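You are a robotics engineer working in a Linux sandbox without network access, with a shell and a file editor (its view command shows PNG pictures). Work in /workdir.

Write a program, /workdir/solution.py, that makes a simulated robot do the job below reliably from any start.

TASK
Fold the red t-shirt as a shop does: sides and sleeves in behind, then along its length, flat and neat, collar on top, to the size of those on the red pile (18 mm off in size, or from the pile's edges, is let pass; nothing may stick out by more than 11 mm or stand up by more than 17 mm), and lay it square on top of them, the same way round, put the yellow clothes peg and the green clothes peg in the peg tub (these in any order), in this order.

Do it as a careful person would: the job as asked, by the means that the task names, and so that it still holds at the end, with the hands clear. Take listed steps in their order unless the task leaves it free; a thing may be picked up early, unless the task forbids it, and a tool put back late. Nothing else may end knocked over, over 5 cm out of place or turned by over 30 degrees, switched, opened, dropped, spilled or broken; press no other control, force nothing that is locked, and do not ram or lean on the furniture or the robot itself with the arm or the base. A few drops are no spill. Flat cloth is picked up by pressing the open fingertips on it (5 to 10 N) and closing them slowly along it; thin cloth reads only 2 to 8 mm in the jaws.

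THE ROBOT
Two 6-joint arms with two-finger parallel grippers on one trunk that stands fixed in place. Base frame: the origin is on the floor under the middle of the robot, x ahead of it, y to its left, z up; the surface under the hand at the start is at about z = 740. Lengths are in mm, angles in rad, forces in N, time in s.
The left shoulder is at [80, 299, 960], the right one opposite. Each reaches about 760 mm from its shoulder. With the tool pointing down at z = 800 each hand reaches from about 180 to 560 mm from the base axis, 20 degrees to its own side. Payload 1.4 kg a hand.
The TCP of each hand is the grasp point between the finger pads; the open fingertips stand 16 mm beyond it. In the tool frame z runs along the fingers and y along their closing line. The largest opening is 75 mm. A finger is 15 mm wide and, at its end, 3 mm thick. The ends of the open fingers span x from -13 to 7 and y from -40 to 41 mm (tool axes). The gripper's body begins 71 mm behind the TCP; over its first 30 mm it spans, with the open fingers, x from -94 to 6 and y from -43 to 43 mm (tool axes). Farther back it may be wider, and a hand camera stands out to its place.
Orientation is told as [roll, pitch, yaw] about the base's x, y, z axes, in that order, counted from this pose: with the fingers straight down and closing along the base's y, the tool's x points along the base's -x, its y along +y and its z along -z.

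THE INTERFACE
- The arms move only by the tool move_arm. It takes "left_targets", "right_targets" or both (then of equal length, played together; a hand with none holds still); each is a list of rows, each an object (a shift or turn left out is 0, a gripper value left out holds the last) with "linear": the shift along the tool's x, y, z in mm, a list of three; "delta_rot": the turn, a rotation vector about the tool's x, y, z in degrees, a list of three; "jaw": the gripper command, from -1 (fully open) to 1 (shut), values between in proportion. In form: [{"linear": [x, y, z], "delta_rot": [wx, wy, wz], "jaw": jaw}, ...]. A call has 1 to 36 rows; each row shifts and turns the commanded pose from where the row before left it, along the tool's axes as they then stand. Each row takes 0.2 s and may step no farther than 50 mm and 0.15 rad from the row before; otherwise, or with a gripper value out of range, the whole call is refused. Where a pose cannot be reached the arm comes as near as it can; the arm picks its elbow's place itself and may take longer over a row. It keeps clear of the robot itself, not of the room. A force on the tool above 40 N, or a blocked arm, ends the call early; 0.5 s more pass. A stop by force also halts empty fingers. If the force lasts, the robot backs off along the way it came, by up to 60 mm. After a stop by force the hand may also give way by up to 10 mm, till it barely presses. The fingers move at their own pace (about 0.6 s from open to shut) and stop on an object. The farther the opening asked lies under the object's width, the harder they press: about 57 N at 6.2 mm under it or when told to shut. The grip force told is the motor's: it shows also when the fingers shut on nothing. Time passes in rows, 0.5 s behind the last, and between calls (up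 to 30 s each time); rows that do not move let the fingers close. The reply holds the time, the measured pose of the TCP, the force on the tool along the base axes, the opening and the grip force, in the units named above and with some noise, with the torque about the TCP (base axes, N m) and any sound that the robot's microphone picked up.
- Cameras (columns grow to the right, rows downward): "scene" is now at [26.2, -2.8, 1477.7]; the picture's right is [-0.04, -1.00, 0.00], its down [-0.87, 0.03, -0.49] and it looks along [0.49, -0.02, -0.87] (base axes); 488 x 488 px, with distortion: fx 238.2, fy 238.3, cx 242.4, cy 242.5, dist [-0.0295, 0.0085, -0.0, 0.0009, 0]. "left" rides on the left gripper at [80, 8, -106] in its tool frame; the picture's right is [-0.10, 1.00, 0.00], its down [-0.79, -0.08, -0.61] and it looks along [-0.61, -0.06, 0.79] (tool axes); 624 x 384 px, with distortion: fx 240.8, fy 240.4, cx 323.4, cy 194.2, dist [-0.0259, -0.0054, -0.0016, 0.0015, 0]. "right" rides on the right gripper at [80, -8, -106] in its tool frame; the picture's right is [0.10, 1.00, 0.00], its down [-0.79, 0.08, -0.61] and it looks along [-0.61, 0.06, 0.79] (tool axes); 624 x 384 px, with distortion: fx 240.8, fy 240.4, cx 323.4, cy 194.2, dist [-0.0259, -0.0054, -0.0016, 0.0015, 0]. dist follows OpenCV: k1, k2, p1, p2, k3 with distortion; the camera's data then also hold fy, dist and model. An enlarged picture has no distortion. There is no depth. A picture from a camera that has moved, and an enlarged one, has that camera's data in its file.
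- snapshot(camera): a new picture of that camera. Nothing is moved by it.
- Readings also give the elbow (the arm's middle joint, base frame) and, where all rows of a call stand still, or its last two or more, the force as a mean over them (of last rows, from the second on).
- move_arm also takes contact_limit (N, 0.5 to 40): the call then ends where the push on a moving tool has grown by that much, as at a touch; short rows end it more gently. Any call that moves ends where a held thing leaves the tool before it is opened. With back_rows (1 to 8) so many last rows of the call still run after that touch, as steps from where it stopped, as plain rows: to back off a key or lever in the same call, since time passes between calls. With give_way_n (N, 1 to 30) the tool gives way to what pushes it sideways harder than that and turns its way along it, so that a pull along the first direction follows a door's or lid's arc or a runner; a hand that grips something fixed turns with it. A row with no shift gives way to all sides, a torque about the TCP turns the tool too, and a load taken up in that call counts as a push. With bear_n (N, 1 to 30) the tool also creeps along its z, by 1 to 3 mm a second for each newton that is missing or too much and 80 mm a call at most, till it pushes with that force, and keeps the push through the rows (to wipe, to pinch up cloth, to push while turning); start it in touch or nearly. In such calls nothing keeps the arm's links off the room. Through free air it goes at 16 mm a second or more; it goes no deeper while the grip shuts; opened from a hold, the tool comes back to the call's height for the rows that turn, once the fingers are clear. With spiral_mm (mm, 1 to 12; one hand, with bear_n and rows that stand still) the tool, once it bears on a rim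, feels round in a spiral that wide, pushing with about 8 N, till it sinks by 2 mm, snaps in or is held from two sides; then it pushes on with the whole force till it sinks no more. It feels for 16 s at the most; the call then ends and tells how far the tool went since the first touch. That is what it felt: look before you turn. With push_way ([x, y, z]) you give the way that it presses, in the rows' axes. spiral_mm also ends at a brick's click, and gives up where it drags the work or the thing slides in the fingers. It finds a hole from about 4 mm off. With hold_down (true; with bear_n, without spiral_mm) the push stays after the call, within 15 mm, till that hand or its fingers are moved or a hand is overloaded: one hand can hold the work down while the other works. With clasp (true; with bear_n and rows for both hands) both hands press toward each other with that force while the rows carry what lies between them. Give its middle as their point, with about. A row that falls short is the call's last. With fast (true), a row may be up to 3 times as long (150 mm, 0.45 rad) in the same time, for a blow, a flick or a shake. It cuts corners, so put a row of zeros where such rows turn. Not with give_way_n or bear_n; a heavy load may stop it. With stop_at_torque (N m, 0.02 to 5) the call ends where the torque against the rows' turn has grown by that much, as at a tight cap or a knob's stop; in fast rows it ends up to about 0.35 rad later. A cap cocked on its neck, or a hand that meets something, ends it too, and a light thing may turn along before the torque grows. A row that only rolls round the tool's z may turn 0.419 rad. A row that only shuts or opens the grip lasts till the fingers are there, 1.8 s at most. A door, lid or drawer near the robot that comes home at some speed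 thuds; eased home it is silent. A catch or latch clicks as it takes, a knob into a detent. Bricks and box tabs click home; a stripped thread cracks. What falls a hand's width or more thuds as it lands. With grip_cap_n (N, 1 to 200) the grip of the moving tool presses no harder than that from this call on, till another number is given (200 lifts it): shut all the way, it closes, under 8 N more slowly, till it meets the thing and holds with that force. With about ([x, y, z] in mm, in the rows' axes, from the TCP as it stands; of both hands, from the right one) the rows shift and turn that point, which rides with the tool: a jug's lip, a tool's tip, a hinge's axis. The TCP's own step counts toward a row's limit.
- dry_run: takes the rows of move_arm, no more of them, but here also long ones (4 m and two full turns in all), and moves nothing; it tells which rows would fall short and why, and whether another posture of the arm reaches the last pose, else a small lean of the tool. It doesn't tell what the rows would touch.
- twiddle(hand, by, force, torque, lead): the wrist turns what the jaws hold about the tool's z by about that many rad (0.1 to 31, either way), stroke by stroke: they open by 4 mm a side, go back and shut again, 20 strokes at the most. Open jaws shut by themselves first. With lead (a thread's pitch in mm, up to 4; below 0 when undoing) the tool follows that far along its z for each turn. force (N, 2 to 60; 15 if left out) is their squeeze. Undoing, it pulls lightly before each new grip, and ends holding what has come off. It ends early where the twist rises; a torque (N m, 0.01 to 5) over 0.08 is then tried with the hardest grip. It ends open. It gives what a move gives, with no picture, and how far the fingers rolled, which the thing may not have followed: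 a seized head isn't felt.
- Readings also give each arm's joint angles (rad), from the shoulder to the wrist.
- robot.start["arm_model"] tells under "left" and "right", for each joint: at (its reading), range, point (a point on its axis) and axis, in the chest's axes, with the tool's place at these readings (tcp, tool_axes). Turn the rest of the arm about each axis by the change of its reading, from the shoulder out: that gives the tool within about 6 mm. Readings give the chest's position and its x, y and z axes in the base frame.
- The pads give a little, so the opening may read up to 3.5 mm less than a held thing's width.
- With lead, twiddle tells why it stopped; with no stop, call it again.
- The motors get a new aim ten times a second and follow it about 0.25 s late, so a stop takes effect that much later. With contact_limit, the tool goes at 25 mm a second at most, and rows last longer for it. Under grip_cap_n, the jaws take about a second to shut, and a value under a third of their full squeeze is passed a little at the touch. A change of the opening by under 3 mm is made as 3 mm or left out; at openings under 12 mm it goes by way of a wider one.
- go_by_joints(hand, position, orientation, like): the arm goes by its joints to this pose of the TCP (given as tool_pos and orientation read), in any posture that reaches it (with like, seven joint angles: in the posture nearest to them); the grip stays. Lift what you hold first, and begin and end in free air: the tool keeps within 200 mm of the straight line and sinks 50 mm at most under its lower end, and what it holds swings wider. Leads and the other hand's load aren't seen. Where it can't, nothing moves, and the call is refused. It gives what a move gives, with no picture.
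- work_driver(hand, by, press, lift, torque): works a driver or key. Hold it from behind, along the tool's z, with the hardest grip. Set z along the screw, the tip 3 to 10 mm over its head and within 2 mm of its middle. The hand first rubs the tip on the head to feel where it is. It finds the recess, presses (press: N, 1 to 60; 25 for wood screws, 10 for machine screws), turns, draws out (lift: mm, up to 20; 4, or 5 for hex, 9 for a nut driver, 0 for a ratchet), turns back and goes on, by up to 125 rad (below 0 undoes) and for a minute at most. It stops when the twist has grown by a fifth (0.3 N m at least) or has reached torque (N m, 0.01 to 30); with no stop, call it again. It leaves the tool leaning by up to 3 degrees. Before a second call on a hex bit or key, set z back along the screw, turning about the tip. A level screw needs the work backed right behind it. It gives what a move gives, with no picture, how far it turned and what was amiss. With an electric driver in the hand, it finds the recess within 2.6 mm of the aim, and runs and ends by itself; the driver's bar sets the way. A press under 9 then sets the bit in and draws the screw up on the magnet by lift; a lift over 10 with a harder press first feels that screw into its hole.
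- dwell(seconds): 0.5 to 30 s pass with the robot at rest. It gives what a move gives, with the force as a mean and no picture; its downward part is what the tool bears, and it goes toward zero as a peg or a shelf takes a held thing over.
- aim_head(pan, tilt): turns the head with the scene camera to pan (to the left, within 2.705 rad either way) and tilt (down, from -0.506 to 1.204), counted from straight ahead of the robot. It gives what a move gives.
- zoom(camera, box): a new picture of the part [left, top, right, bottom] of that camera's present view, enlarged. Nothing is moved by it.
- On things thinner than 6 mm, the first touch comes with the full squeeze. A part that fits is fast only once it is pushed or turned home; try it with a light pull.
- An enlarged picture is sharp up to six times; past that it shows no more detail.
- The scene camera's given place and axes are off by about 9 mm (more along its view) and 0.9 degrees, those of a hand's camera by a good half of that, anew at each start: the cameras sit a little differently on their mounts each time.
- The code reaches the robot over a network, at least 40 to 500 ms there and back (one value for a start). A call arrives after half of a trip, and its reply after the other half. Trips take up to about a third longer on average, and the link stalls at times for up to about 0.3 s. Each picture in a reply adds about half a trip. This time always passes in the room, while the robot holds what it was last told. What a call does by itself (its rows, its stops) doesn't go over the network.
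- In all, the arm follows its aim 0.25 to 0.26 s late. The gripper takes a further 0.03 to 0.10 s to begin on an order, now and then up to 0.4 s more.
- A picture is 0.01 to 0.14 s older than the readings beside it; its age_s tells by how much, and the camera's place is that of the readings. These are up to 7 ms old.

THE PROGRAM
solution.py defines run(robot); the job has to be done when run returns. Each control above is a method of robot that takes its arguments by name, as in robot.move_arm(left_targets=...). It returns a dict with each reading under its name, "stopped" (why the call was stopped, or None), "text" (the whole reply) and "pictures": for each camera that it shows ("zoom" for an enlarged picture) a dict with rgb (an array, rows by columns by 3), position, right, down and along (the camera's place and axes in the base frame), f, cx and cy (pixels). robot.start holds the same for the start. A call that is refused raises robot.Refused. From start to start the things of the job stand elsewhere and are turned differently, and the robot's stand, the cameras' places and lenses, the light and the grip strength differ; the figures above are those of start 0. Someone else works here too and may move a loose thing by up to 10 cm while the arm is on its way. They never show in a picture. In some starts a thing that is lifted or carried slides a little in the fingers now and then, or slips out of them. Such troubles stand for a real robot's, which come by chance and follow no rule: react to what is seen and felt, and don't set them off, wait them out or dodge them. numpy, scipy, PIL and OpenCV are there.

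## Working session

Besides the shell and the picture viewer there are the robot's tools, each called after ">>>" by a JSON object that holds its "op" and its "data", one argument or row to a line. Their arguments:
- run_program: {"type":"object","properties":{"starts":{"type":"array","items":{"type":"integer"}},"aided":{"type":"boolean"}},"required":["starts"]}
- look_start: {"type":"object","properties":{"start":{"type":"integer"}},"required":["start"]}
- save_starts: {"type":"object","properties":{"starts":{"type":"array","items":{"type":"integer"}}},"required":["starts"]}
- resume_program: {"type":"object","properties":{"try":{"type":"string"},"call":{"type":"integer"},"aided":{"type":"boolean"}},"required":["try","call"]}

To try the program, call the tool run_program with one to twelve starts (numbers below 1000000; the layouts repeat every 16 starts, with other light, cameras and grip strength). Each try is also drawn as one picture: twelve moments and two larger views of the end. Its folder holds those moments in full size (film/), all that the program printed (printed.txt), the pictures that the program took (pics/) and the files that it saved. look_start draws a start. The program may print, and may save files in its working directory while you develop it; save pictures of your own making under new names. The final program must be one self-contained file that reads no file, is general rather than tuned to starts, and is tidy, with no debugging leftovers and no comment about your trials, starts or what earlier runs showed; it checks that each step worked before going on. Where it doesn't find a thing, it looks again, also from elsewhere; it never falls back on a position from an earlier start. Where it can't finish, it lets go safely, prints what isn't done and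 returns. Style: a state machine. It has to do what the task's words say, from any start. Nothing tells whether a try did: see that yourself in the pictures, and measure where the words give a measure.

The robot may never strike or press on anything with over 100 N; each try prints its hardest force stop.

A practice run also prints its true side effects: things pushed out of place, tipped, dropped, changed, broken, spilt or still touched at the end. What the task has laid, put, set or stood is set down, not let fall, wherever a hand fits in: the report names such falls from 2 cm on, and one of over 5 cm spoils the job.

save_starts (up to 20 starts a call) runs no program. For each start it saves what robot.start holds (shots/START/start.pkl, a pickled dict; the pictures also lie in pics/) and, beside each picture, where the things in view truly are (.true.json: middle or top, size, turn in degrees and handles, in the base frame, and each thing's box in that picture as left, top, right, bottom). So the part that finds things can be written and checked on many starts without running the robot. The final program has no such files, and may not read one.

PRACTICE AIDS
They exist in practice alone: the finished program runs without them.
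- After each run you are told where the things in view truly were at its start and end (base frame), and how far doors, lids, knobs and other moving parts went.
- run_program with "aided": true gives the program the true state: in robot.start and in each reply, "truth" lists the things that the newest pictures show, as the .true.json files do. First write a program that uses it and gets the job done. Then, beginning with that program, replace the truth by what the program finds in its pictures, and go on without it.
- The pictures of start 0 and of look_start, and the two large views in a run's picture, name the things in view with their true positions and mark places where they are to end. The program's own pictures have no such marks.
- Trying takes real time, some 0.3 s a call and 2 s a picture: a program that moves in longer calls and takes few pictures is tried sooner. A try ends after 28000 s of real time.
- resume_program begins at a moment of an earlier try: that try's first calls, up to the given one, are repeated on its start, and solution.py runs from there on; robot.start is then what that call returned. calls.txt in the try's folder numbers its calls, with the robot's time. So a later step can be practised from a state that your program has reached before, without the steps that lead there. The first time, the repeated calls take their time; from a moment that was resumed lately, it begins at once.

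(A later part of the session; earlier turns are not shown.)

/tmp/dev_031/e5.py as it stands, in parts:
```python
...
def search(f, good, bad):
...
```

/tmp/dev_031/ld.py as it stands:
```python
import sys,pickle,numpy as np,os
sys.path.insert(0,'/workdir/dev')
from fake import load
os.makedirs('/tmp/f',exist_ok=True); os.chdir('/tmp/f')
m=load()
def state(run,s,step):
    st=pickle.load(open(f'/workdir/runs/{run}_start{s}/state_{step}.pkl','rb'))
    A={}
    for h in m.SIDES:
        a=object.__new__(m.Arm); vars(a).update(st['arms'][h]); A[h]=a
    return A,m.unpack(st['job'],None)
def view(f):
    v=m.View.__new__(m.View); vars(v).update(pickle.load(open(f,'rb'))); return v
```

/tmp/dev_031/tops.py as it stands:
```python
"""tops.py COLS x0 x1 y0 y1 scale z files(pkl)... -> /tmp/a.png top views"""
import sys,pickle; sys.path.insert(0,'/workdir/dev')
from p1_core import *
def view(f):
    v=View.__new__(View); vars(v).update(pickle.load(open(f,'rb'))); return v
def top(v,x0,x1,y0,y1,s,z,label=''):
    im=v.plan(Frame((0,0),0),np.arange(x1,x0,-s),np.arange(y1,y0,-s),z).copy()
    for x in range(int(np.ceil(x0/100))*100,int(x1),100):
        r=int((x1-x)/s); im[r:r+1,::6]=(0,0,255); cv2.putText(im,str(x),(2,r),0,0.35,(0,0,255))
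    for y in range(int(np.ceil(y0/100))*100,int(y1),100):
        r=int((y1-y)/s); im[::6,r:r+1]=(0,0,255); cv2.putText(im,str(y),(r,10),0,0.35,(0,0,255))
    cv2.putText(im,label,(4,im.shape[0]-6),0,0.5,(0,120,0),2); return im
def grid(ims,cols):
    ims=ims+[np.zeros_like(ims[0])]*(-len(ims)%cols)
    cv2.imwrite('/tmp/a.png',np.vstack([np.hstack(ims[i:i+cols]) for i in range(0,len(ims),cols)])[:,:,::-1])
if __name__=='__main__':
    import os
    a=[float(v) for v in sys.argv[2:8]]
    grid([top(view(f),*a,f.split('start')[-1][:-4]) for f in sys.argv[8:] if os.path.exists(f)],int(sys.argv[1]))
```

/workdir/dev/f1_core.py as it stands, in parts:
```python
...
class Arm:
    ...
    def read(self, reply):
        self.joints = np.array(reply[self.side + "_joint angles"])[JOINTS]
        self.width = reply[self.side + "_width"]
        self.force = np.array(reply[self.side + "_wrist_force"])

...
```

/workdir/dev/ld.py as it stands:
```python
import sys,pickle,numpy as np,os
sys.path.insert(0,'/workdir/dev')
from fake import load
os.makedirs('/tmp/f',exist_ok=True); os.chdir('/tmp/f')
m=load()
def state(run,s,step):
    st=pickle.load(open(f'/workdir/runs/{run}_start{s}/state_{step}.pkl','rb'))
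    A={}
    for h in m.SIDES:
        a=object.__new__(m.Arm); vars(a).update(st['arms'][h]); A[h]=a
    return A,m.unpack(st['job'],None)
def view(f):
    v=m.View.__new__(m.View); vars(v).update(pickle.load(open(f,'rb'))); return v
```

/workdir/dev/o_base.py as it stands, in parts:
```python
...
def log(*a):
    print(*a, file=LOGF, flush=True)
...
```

View /tmp/b.png

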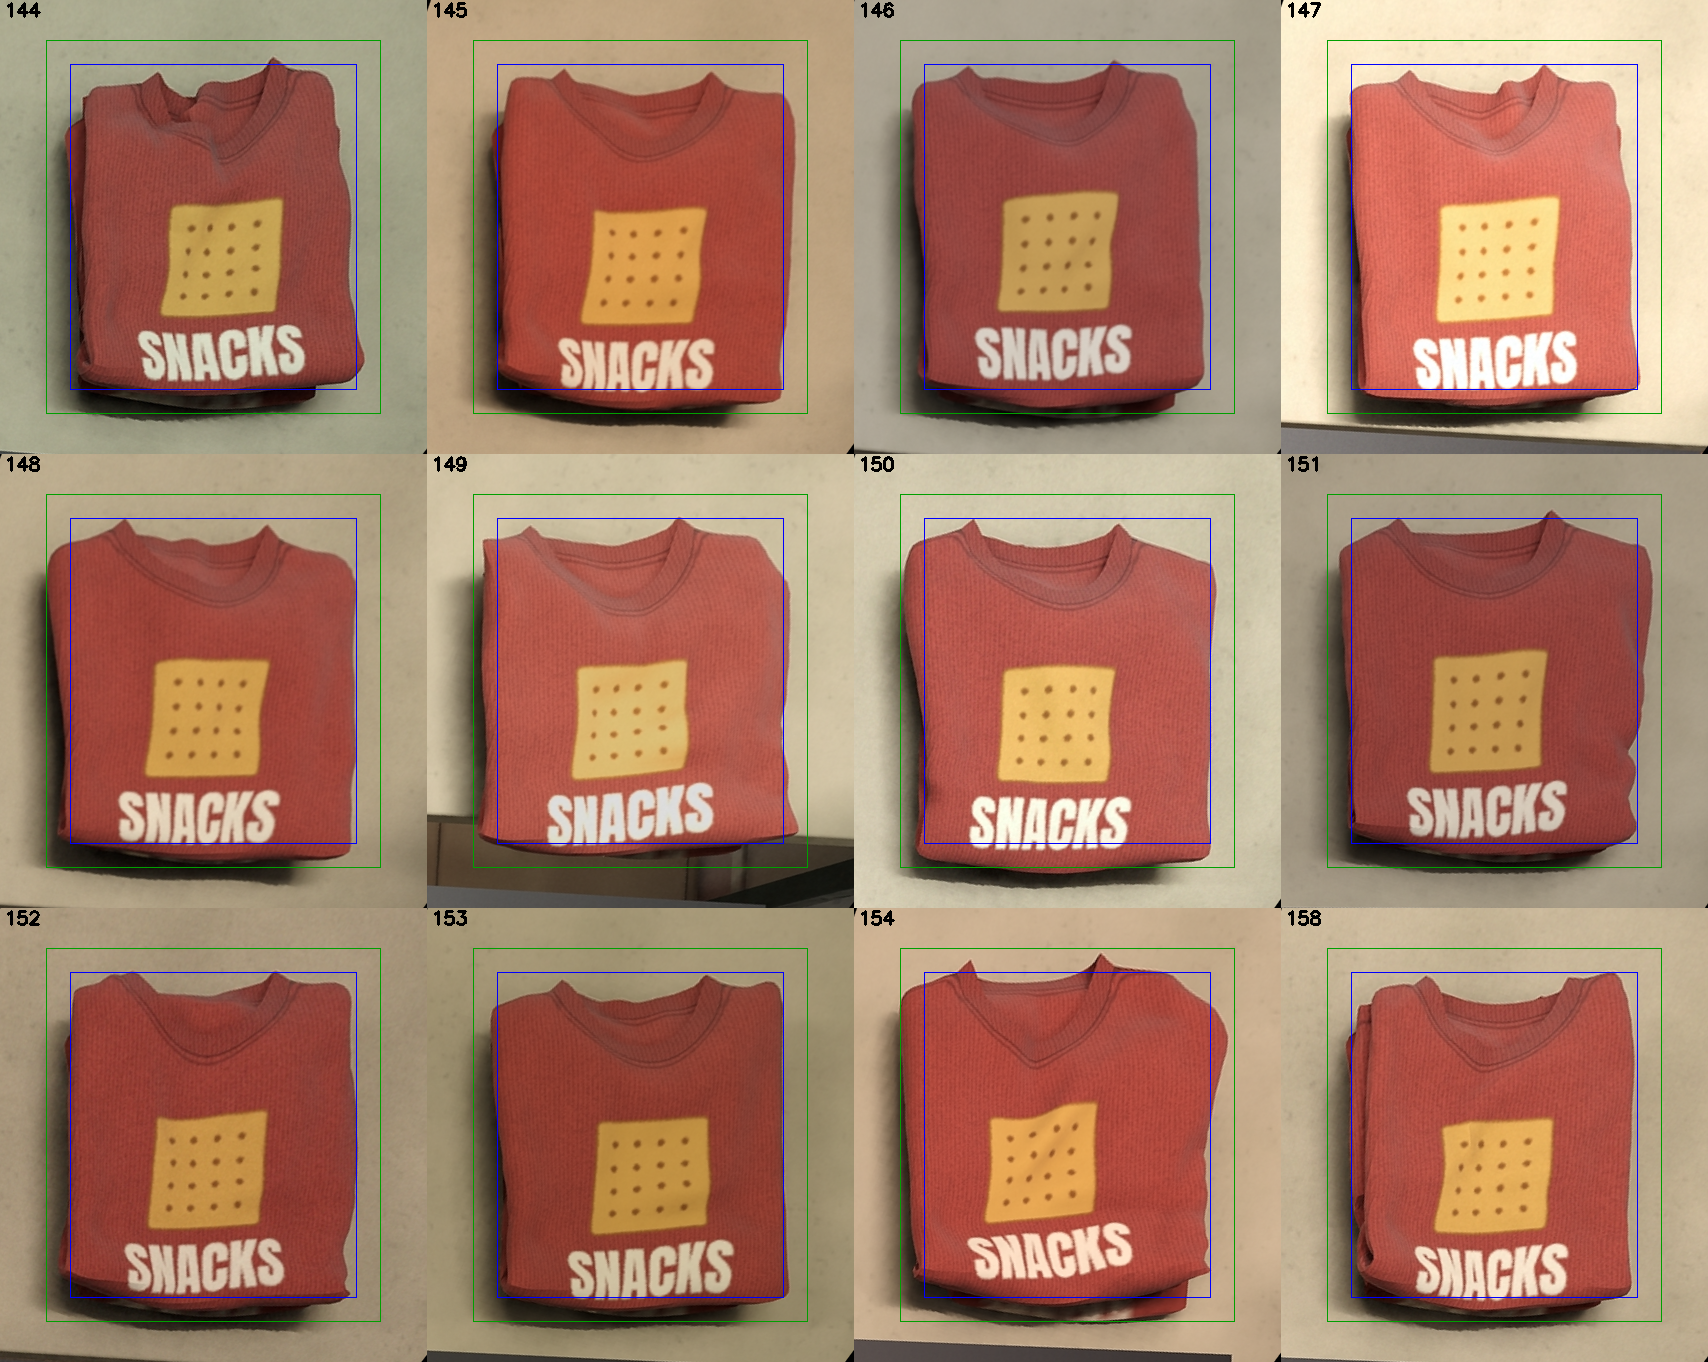

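View /tmp/a.png

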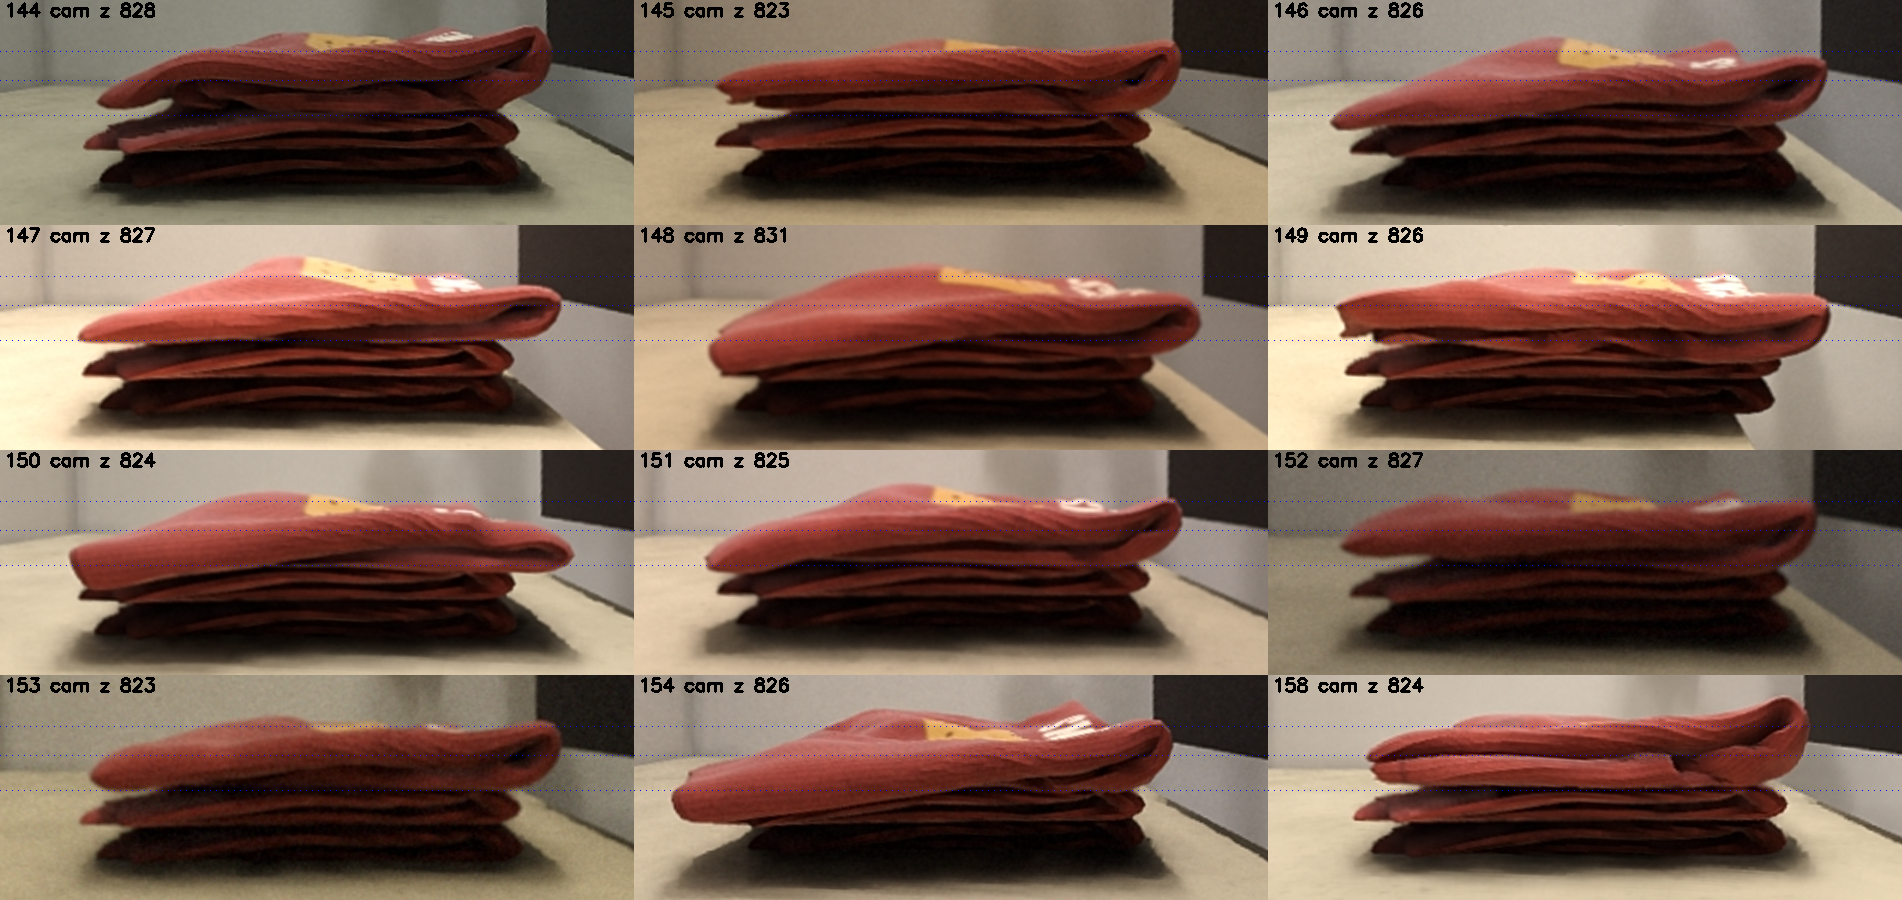

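```bash
cd /workdir; for s in 144 145 146 147 148 149 150 151 152 153 154 158; do echo "== $s $(grep -E "seen v.._strip" runs/040_start$s/log.txt | cut -c20-220)"; done; cat dev/strips.py; python3 dev/strips.py 040; python3 dev/t_bow.py 040
```

```text
== 144 e [215.6 -84.4] -0.0 top_z 767.0 neck [472, 6, 742] own [[-3, 43, 742], [3, -27, 741], [385, 6, 741], [381, -51, 759]]
== 145 e [209.6 -89.1] -0.1 top_z 760.0 neck [473, 13, 742] own [[-8, 52, 742], [3, -34, 741], [383, 44, 741], [377, -51, 754]]
== 146 e [211.5 -92.9] 1.0 top_z 766.0 neck [473, 6, 742] own [[-1, 49, 741], [0, -36, 742], [386, 51, 741], [390, -36, 748]]
== 147 e [216.1 -80.3] -0.0 top_z 770.0 neck [470, 3, 742] own [[0, 29, 742], [3, -25, 741], [393, -13, 741], [375, -46, 759]]
== 148 e [ 206.8 -129.1] 0.3 top_z 763.0 neck [473, 16, 742] own [[0, 41, 742], [2, -36, 741], [380, 39, 741], [384, -35, 756]]
== 149 e [ 244.9 -117.1] -2.3 top_z 765.0 neck [472, 17, 742] own [[-4, 62, 737], [8, -57, 732], [371, 39, 741], [374, -30, 745]]
== 150 e [201.2 -76. ] -1.5 top_z 764.0 neck [476, 16, 742] own [[8, 46, 742], [4, -48, 741], [373, 40, 741], [385, -36, 744]]
== 151 e [207.7 -83.8] -0.9 top_z 768.0 neck [474, 14, 742] own [[-6, 46, 742], [9, -31, 742], [384, 32, 741], [376, -37, 745]]
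== 152 e [215.7 -91.9] 0.4 top_z 770.0 neck [470, 12, 742] own [[-5, 58, 742], [2, -33, 742], [390, 42, 741], [382, -43, 751]]
== 153 e [211.1 -85.4] -0.2 top_z 765.0 neck [471, 2, 742] own [[-5, 63, 742], [3, -25, 741], [398, 32, 741], [386, -42, 757]]
== 154 e [202.3 -82.7] -2.6 top_z 765.0 neck [478, 20, 742] own [[-1, 42, 742], [15, -21, 741], [396, 33, 741], [388, -45, 755]]
== 158 e [211.5 -82.5] -0.1 top_z 767.0 neck [474, -1, 742] own [[-4, 57, 742], [-4, -51, 741], [386, -15, 741], [377, -60, 760]]
"""strips.py RUN -> top views in the strip's frame"""
import sys,re,glob,os; sys.path.insert(0,'/workdir/dev')
from tops import *
run=sys.argv[1]; ims=[]; only=os.environ.get('ONLY','').split()
for d in sorted(glob.glob(f'/workdir/runs/{run}*'),key=lambda d:int(re.findall(r'\d+',d)[-1])):
    fs=sorted(glob.glob(f'{d}/v*_strip.pkl')); st=f'{d}/state_end.pkl'
    if only and d.split('start')[-1] not in only: continue
    if not fs or not os.path.exists(st): continue
    p=pickle.load(open(st,'rb'))['job']['strip'][1]['frame'][1]; F=Frame(p['origin'],p['angle']); s=float(os.environ.get('S',0.9))
    im=view(fs[-1]).plan(F,np.arange(520,-25,-s),np.arange(140,-140,-s),747).copy()
    for v in (-107.5,0,107.5): im[::5,int((140-v)/s)]=(0,0,255)
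    cv2.putText(im,d.split('start')[-1],(4,16),0,0.6,(0,0,0),2); ims.append(im)
grid(ims,min(6,len(ims)))
040_start144 L 0 [204 205 204 192 191] top 27 n 1 1 l [5.0, 2.9, 2.9, 2.6] 2.98 r [2.9, 2.9, 2.9] 2.9 [ -2.2 -20.1]
040_start145 L 1 [210 212 215 212 207] top 20 n 1 1 l [4.2, 4.0, 4.0, 4.0] 3.75 r [4.2, 2.7, 2.7] 2.96 [-10.1 -28.6]
040_start146 L 2 [209 206 206 203 204] top 26 n 1 1 l [3.0, 3.0, 3.0, 3.0] 3.0 r [2.7, 2.7, 2.7] 2.7 [11.9 -5.7]
040_start147 L 3 [194 198 200 195 201] top 30 n 1 1 l [4.5, 4.5, 4.3, 4.3] 4.33 r [4.2, 2.7, 2.7] 3.0 [ 0.6 -8.6]
040_start148 L 4 [212 209 212 215 216] top 23 n 1 1 l [2.8, 2.8, 2.5, 2.5] 2.6 r [3.0, 3.0, 3.0] 3.0 [26.8 -8.6]
040_start149 L 5 [222 225 227 212 209] top 25 n 1 1 l [3.9, 3.9, 3.9, 3.9] 3.86 r [5.0, 3.1, 3.1] 3.48 [-25.2  14.3]
040_start150 L 6 [215 210 218 207 207] top 24 n 2 1 l [3.5, 3.5, 3.5, 3.5] 3.5 r [2.9, 2.9, 2.9] 2.82 [ 17.2 -28.6]
040_start151 L 7 [206 209 219 215 215] top 28 n 1 1 l [5.1, 3.0, 2.8, 2.8] 3.22 r [2.8, 2.8, 2.5] 2.62 [  2.2 -28.6]
040_start152 L 8 [206 210 212 210 204] top 30 n 1 1 l [5.1, 3.1, 3.1, 3.1] 3.35 r [3.1, 3.1, 2.7] 2.86 [ -0.  -11.5]
040_start153 L 9 [209 210 207 204 206] top 25 n 1 1 l [3.0, 3.0, 3.0, 2.6] 2.75 r [4.0, 3.6, 3.6] 3.68 [ -1.6 -28.6]
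040_start154 L10 [201 206 213 220 220] top 25 n 1 1 l [3.0, 3.0, 2.6, 2.6] 2.73 r [2.6, 2.6, 2.6] 2.6 [ 13.4 -28.6]
040_start158 L14 [219 216 206 189 183] top 27 n 2 1 l [3.6, 3.6, 3.6, 3.6] 3.6 r [3.0, 3.0, 3.0] 3.0 [ -6.8 -25.8]
```

View /tmp/a.png

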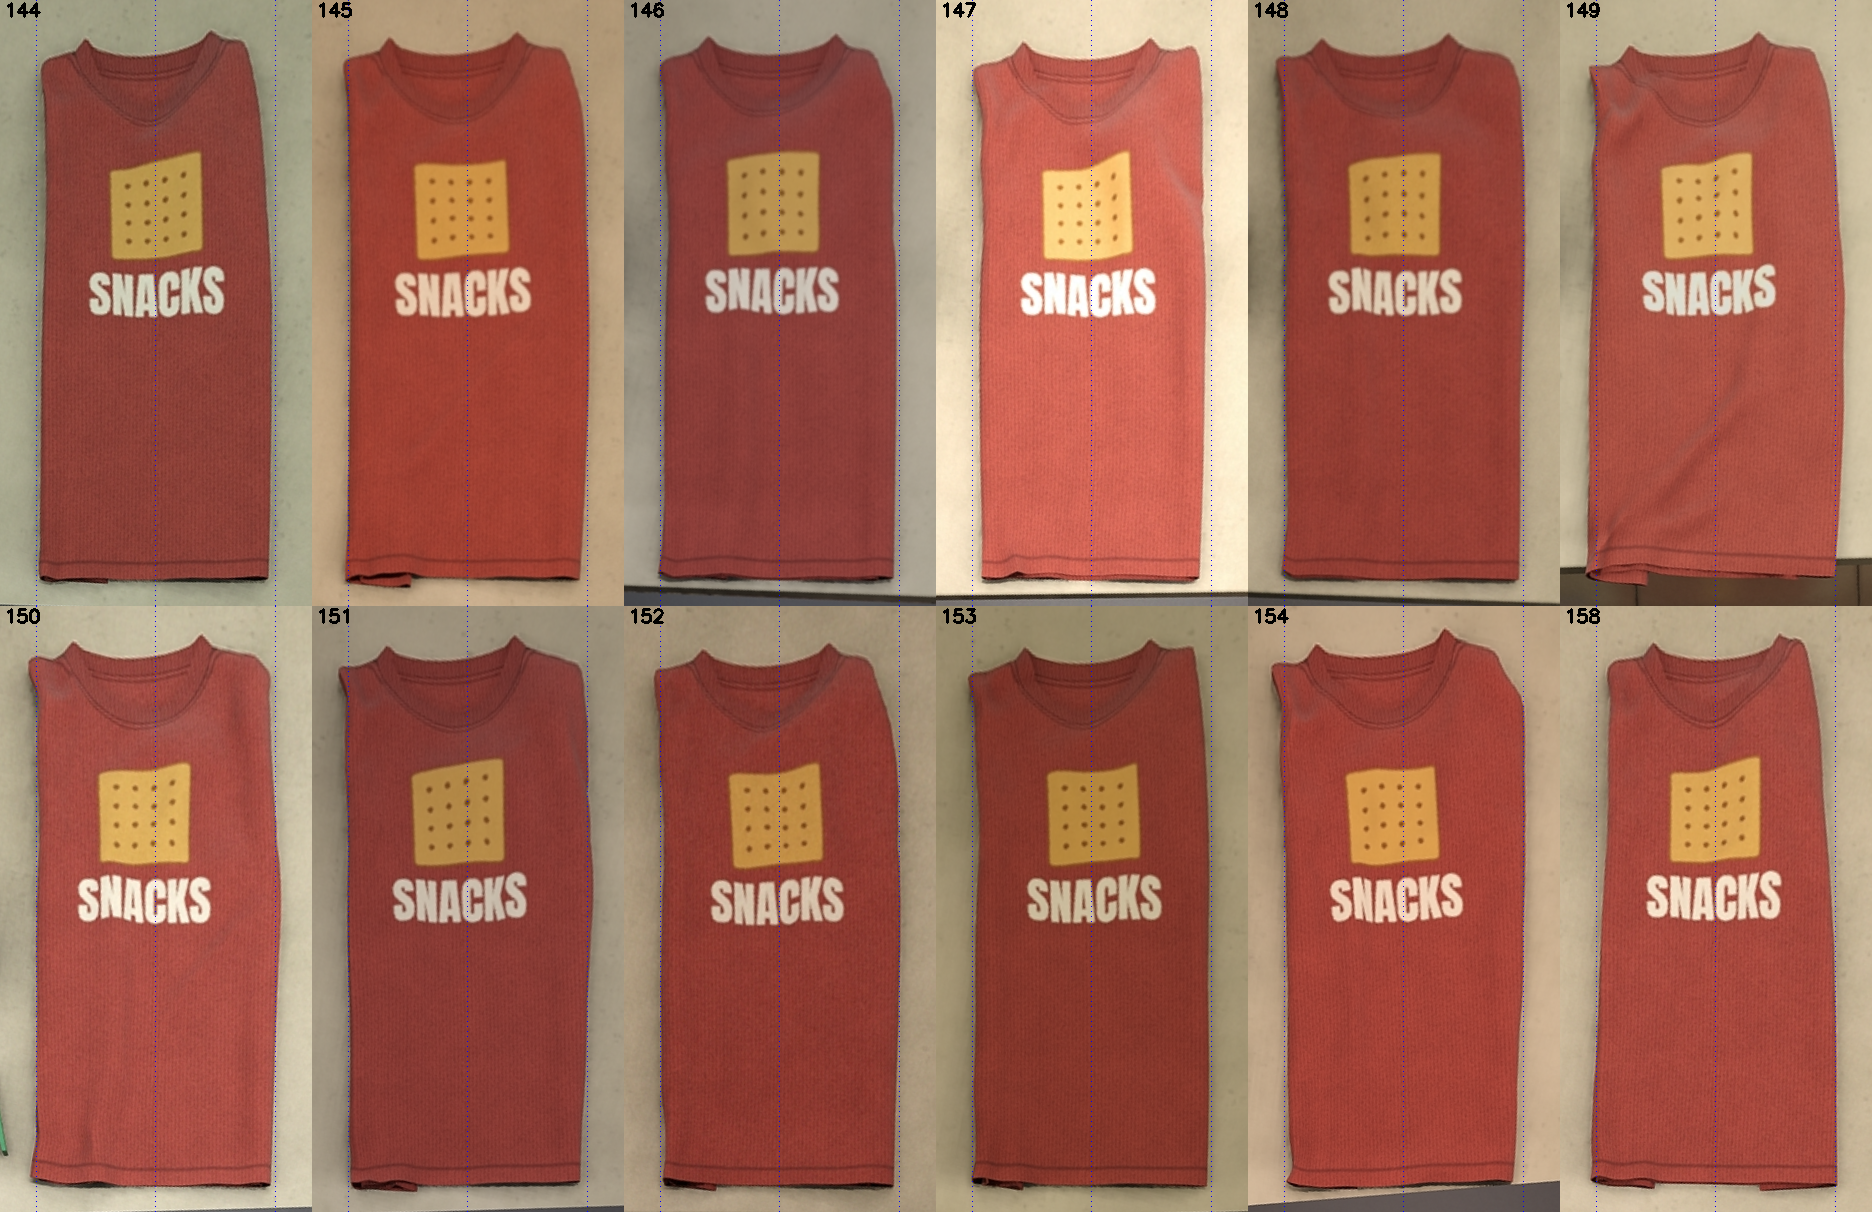

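```bash
cd /workdir; cat > dev/t_sleeve.py <<'E'
import sys,glob,re,ast,numpy as np
for run in sys.argv[1:]:
  for d in sorted(glob.glob(f'/workdir/runs/{run}*'),key=lambda d:int(re.findall(r'\d+',d)[-1])%16):
    t=open(d+'/log.txt').read()
    m=re.search(r'seen v.._strip.*top_z (\S+) neck (.*) own (.*)',t); w=re.search(r'strip widths (\[.*?\])',t); f=re.search(r'TOP laid (\S+)',t); var=re.search(r'VARIANT (.*)',t)
    r=re.search(r'REL laid centre (\[.*?\]) corners (.*) own (.*)',t)
    if not m: continue
    o=ast.literal_eval(m[3]); s=''
    if r:
        c=np.array(ast.literal_eval(r[2])); s=f"fold z {c[c[:,0]<0][:,2]} cz {ast.literal_eval(r[1])[2]}"
    print(d.split('/')[-1],'L',int(re.findall(r'\d+',d)[-1])%16,var and var[1],w[1],'top',float(m[1])-740,'Rs',o[2],'Ls',o[3],'hem',o[0][1],o[1][1],'final',f and f[1],s)
E
python3 dev/t_sleeve.py 036 039 040; cat dev/o_lay.py
```

```text
036_start96 L 0 0 CABB [202.7 204.7] top 25.0 Rs [395, 16, 741] Ls [377, -61, 755] hem 52 -31 final 815.0 fold z [804 800] cz 794
036_start97 L 1 1 BCAB [201.2 198.8] top 22.0 Rs [381, 38, 741] Ls [379, -58, 751] hem 52 -23 final 820.0 fold z [811 809] cz 794
036_start98 L 2 2 BCAB [198.4 187.3] top 26.0 Rs [393, 18, 741] Ls [384, -57, 751] hem 45 -20 final 818.0 fold z [806 797] cz 795
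036_start99 L 3 3 ABCB [196.9 206.7] top 27.0 Rs [381, 26, 741] Ls [380, -45, 754] hem 52 -19 final 819.0 fold z [805 802] cz 794
036_start100 L 4 4 ABCB [188.5 201.5] top 24.0 Rs [378, 54, 741] Ls [392, -64, 752] hem 62 -49 final 818.0 fold z [799 807] cz 795
036_start85 L 5 5 BCAB [206.9 193.9] top 24.0 Rs [403, 37, 741] Ls [392, -52, 755] hem 60 -23 final 819.0 fold z [809 794] cz 795
036_start86 L 6 6 CABB [195.8 220. ] top 28.0 Rs [403, 27, 741] Ls [390, -45, 755] hem 36 -15 final 822.0 fold z [811 804] cz 794
036_start88 L 8 8 CABB [199.3 208.9] top 25.0 Rs [388, 47, 741] Ls [386, -48, 749] hem 58 -22 final 819.0 fold z [808 802] cz 795
036_start91 L 11 11 CABB [197.5 193. ] top 26.0 Rs [396, 30, 741] Ls [381, -56, 752] hem 52 -21 final 819.0 fold z [802 803] cz 795
036_start92 L 12 12 ABCB [200.1 181.5] top 25.0 Rs [380, 50, 741] Ls [393, -50, 755] hem 37 -19 final 821.0 fold z [800 811] cz 795
036_start93 L 13 13 BCAB [203.2 185. ] top 27.0 Rs [398, 22, 741] Ls [389, -48, 757] hem 47 -25 final 828.0 fold z [801 819] cz 798
036_start79 L 15 15 ABCB [208.7 188.8] top 27.0 Rs [386, 31, 741] Ls [389, -49, 759] hem 58 -21 final 818.0 fold z [809 797] cz 795
039_start130 L 2 2 [188.1 196.1] top 44.0 Rs [379, -11, 741] Ls [383, -49, 758] hem 27 27 final 832.0 fold z [791 793] cz 797
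039_start131 L 3 3 [192.9 188.6] top 28.0 Rs [385, 20, 741] Ls [379, -57, 747] hem 51 -16 final 822.0 fold z [804 802] cz 796
039_start132 L 4 4 [187.6 197.5] top 26.0 Rs [374, 61, 741] Ls [391, -64, 755] hem 68 -34 final 824.0 fold z [803 799] cz 797
039_start133 L 5 5 [205.6 175.9] top 27.0 Rs [381, 14, 741] Ls [376, -56, 757] hem 62 -55 final 822.0 fold z [811 808] cz 795
039_start134 L 6 6 [197.6 205.8] top 23.0 Rs [396, 25, 741] Ls [391, -56, 755] hem 41 -20 final 814.0 fold z [800 797] cz 794
039_start135 L 7 7 [201.7 194.5] top 25.0 Rs [380, 17, 741] Ls [380, -57, 756] hem 48 -21 final 818.0 fold z [803 798] cz 795
039_start137 L 9 9 [202.  193.5] top 26.0 Rs [386, 32, 741] Ls [378, -51, 750] hem 45 -22 final 816.0 fold z [810 807] cz 795
039_start138 L 10 10 [191.5 182.9] top 27.0 Rs [390, 17, 741] Ls [388, -57, 752] hem 41 -11 final 827.0 fold z [815 805] cz 796
039_start139 L 11 11 [198.3 185.2] top 27.0 Rs [381, 27, 741] Ls [379, -51, 748] hem 52 -21 final 819.0 fold z [799 807] cz 796
039_start140 L 12 12 [198.7 183.8] top 25.0 Rs [378, 48, 741] Ls [390, -47, 747] hem 44 -22 final 818.0 fold z [806 806] cz 795
039_start141 L 13 13 [198.2 182.7] top 28.0 Rs [384, 29, 741] Ls [385, -46, 751] hem 59 -21 final 821.0 fold z [809 814] cz 796
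039_start142 L 14 14 [199.9 183.4] top 27.0 Rs [385, -6, 741] Ls [377, -61, 759] hem 43 -9 final 819.0 fold z [804 804] cz 795
040_start144 L 0 0 [207.5 194. ] top 27.0 Rs [385, 6, 741] Ls [381, -51, 759] hem 43 -27 final 825.0 fold z [813 807] cz 798
040_start145 L 1 1 [212.5 211.9] top 20.0 Rs [383, 44, 741] Ls [377, -51, 754] hem 52 -34 final 818.0 fold z [804 806] cz 795
040_start146 L 2 2 [207.2 200.9] top 26.0 Rs [386, 51, 741] Ls [390, -36, 748] hem 49 -36 final 822.0 fold z [809 810] cz 795
040_start147 L 3 3 [198.  196.3] top 30.0 Rs [393, -13, 741] Ls [375, -46, 759] hem 29 -25 final 825.0 fold z [802 805] cz 797
040_start148 L 4 4 [207.6 215. ] top 23.0 Rs [380, 39, 741] Ls [384, -35, 756] hem 41 -36 final 819.0 fold z [794 804] cz 795
040_start149 L 5 5 [229.8 215.2] top 25.0 Rs [371, 39, 741] Ls [374, -30, 745] hem 62 -57 final 816.0 fold z [799 801] cz 795
040_start150 L 6 6 [214.1 208.3] top 24.0 Rs [373, 40, 741] Ls [385, -36, 744] hem 46 -48 final 817.0 fold z [788 802] cz 794
040_start151 L 7 7 [208.9 218.1] top 28.0 Rs [384, 32, 741] Ls [376, -37, 745] hem 46 -31 final 820.0 fold z [800 787] cz 795
040_start152 L 8 8 [208.  213.3] top 30.0 Rs [390, 42, 741] Ls [382, -43, 751] hem 58 -33 final 817.0 fold z [800 797] cz 794
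040_start153 L 9 9 [209.3 204. ] top 25.0 Rs [398, 32, 741] Ls [386, -42, 757] hem 63 -25 final 818.0 fold z [801 803] cz 795
040_start154 L 10 10 [203.3 220.8] top 25.0 Rs [396, 33, 741] Ls [388, -45, 755] hem 42 -21 final 828.0 fold z [803 822] cz 795
040_start158 L 14 14 [222.3 185.9] top 27.0 Rs [386, -15, 741] Ls [377, -60, 760] hem 57 -51 final 825.0 fold z [817 805] cz 795

ORDER = [4, 5, 6, 12, 13, 0, 3, 2, 8, 15, 1, 11, 9, 7, 10, 14]
WAYS = dict(A=[[230, 416], [215, 395], [195, 382], [115, 325], [0, 213.0]],
            B=[[240, 416], [236, 392], [130, 345], [0, 213.0]],
            C=[[265, 404], [260, 376], [120, 338], [0, 213.0]])
def setup(job):
    k = ORDER.index(job.lay) if job.lay in ORDER else 0
    job.ways = ('ABC' * 2)[k % 3:k % 3 + 3] + 'B'
    globals().update(DIPS=(28, 14))
    log('VARIANT', job.lay, job.ways)
def tru(job, name, pic=True):
    if pic: save_view(name, job.eyes.close_up(job.lane.world(rectangle(520, 420) + [270, 20]), 20))
    t = job.body.robot.seen.get('red t-shirt')
    if t:
        f = lambda p: np.r_[job.lane.local(job.shirt0.world(job.true0.local(np.array(p)))), p[2] - TABLE].round().astype(int).tolist()
        log('TRU', name, 'own', [f(p) for p in t['own_corners']], 'neck', f(t['neck']), 'top', t['top_z'] - TABLE, 'hands', *[np.r_[job.lane.local(a.pose()[0]), a.pose()[0][2] - TABLE].round().astype(int).tolist() for a in job.body.arms.values()])
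def fold_sides(job):
    fold = job.fold
    for i, w in enumerate(job.ways):
        globals()['SIDE_WAY'] = np.array(WAYS[w])
        try:
            fold.sweep((lambda t: fold.lay_side(1 - t)) if i else fold.hang, 10 if i else 15, (0, 0, -0.7), (0.3, 0.5, 0))
        except Barred:
            log('BARRED way', w)
            if i: continue
            globals()['SIDE_WAY'] = np.array(WAYS['B']); fold.sweep(fold.hang, 15, (0, 0, -0.7), (0.3, 0.5, 0))
        tru(job, f'up{i}{w}0', False); tru(job, f'up{i}{w}')
        fold.sweep(fold.lay_side, 10, (0, -0.1, -0.95), (0.15, 0.5, 0))
        tru(job, f'turn{i}{w}')
    fold.sweep(fold.lay_front, 13, (0, -0.4, -0.3), (0.3, 0.55, -0.2), straight=0)
    tru(job, 'front')
    withdraw(job.body, SIDES)
    job.see_strip()
Job.fold_sides = fold_sides
def top(job, name):
    t = job.body.robot.seen.get('red t-shirt'); log('TOP', name, t and t['top_z'])
    P = job.body.robot.piles.get(True)
    if t and P:
        F = Frame(P['centre'], np.radians(P['yaw'] + 90)); f = lambda p: np.r_[F.local(np.array(p)), p[2]].round().astype(int).tolist()
        log('REL', name, 'centre', f(t['centre']), 'corners', [f(p) for p in t['corners']], 'own', [f(p) for p in t['own_corners']])
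def side(job, name):
    try:
        yaw = job.pile.angle - np.pi / 2
        job.body.travel({'left': (at(job.pile.world([0, 190]), 850), attitude(yaw + 0.15, 1.15))})
        save_view(name, job.eyes.hand_view('left'))
    except Barred as e: log('side barred', e)
_check = Job.check_shirt
def check_shirt(job):
    try: _check(job)
    finally:
        top(job, 'laid'); side(job, 'side1'); job.park(['left'])
Job.check_shirt = check_shirt
def after(job, state):
    if state == 'return_pile':
        v = job.eyes.look_at('right', at(job.pile.origin, 790), 260); save_view('close', v); top(job, 'end')
```

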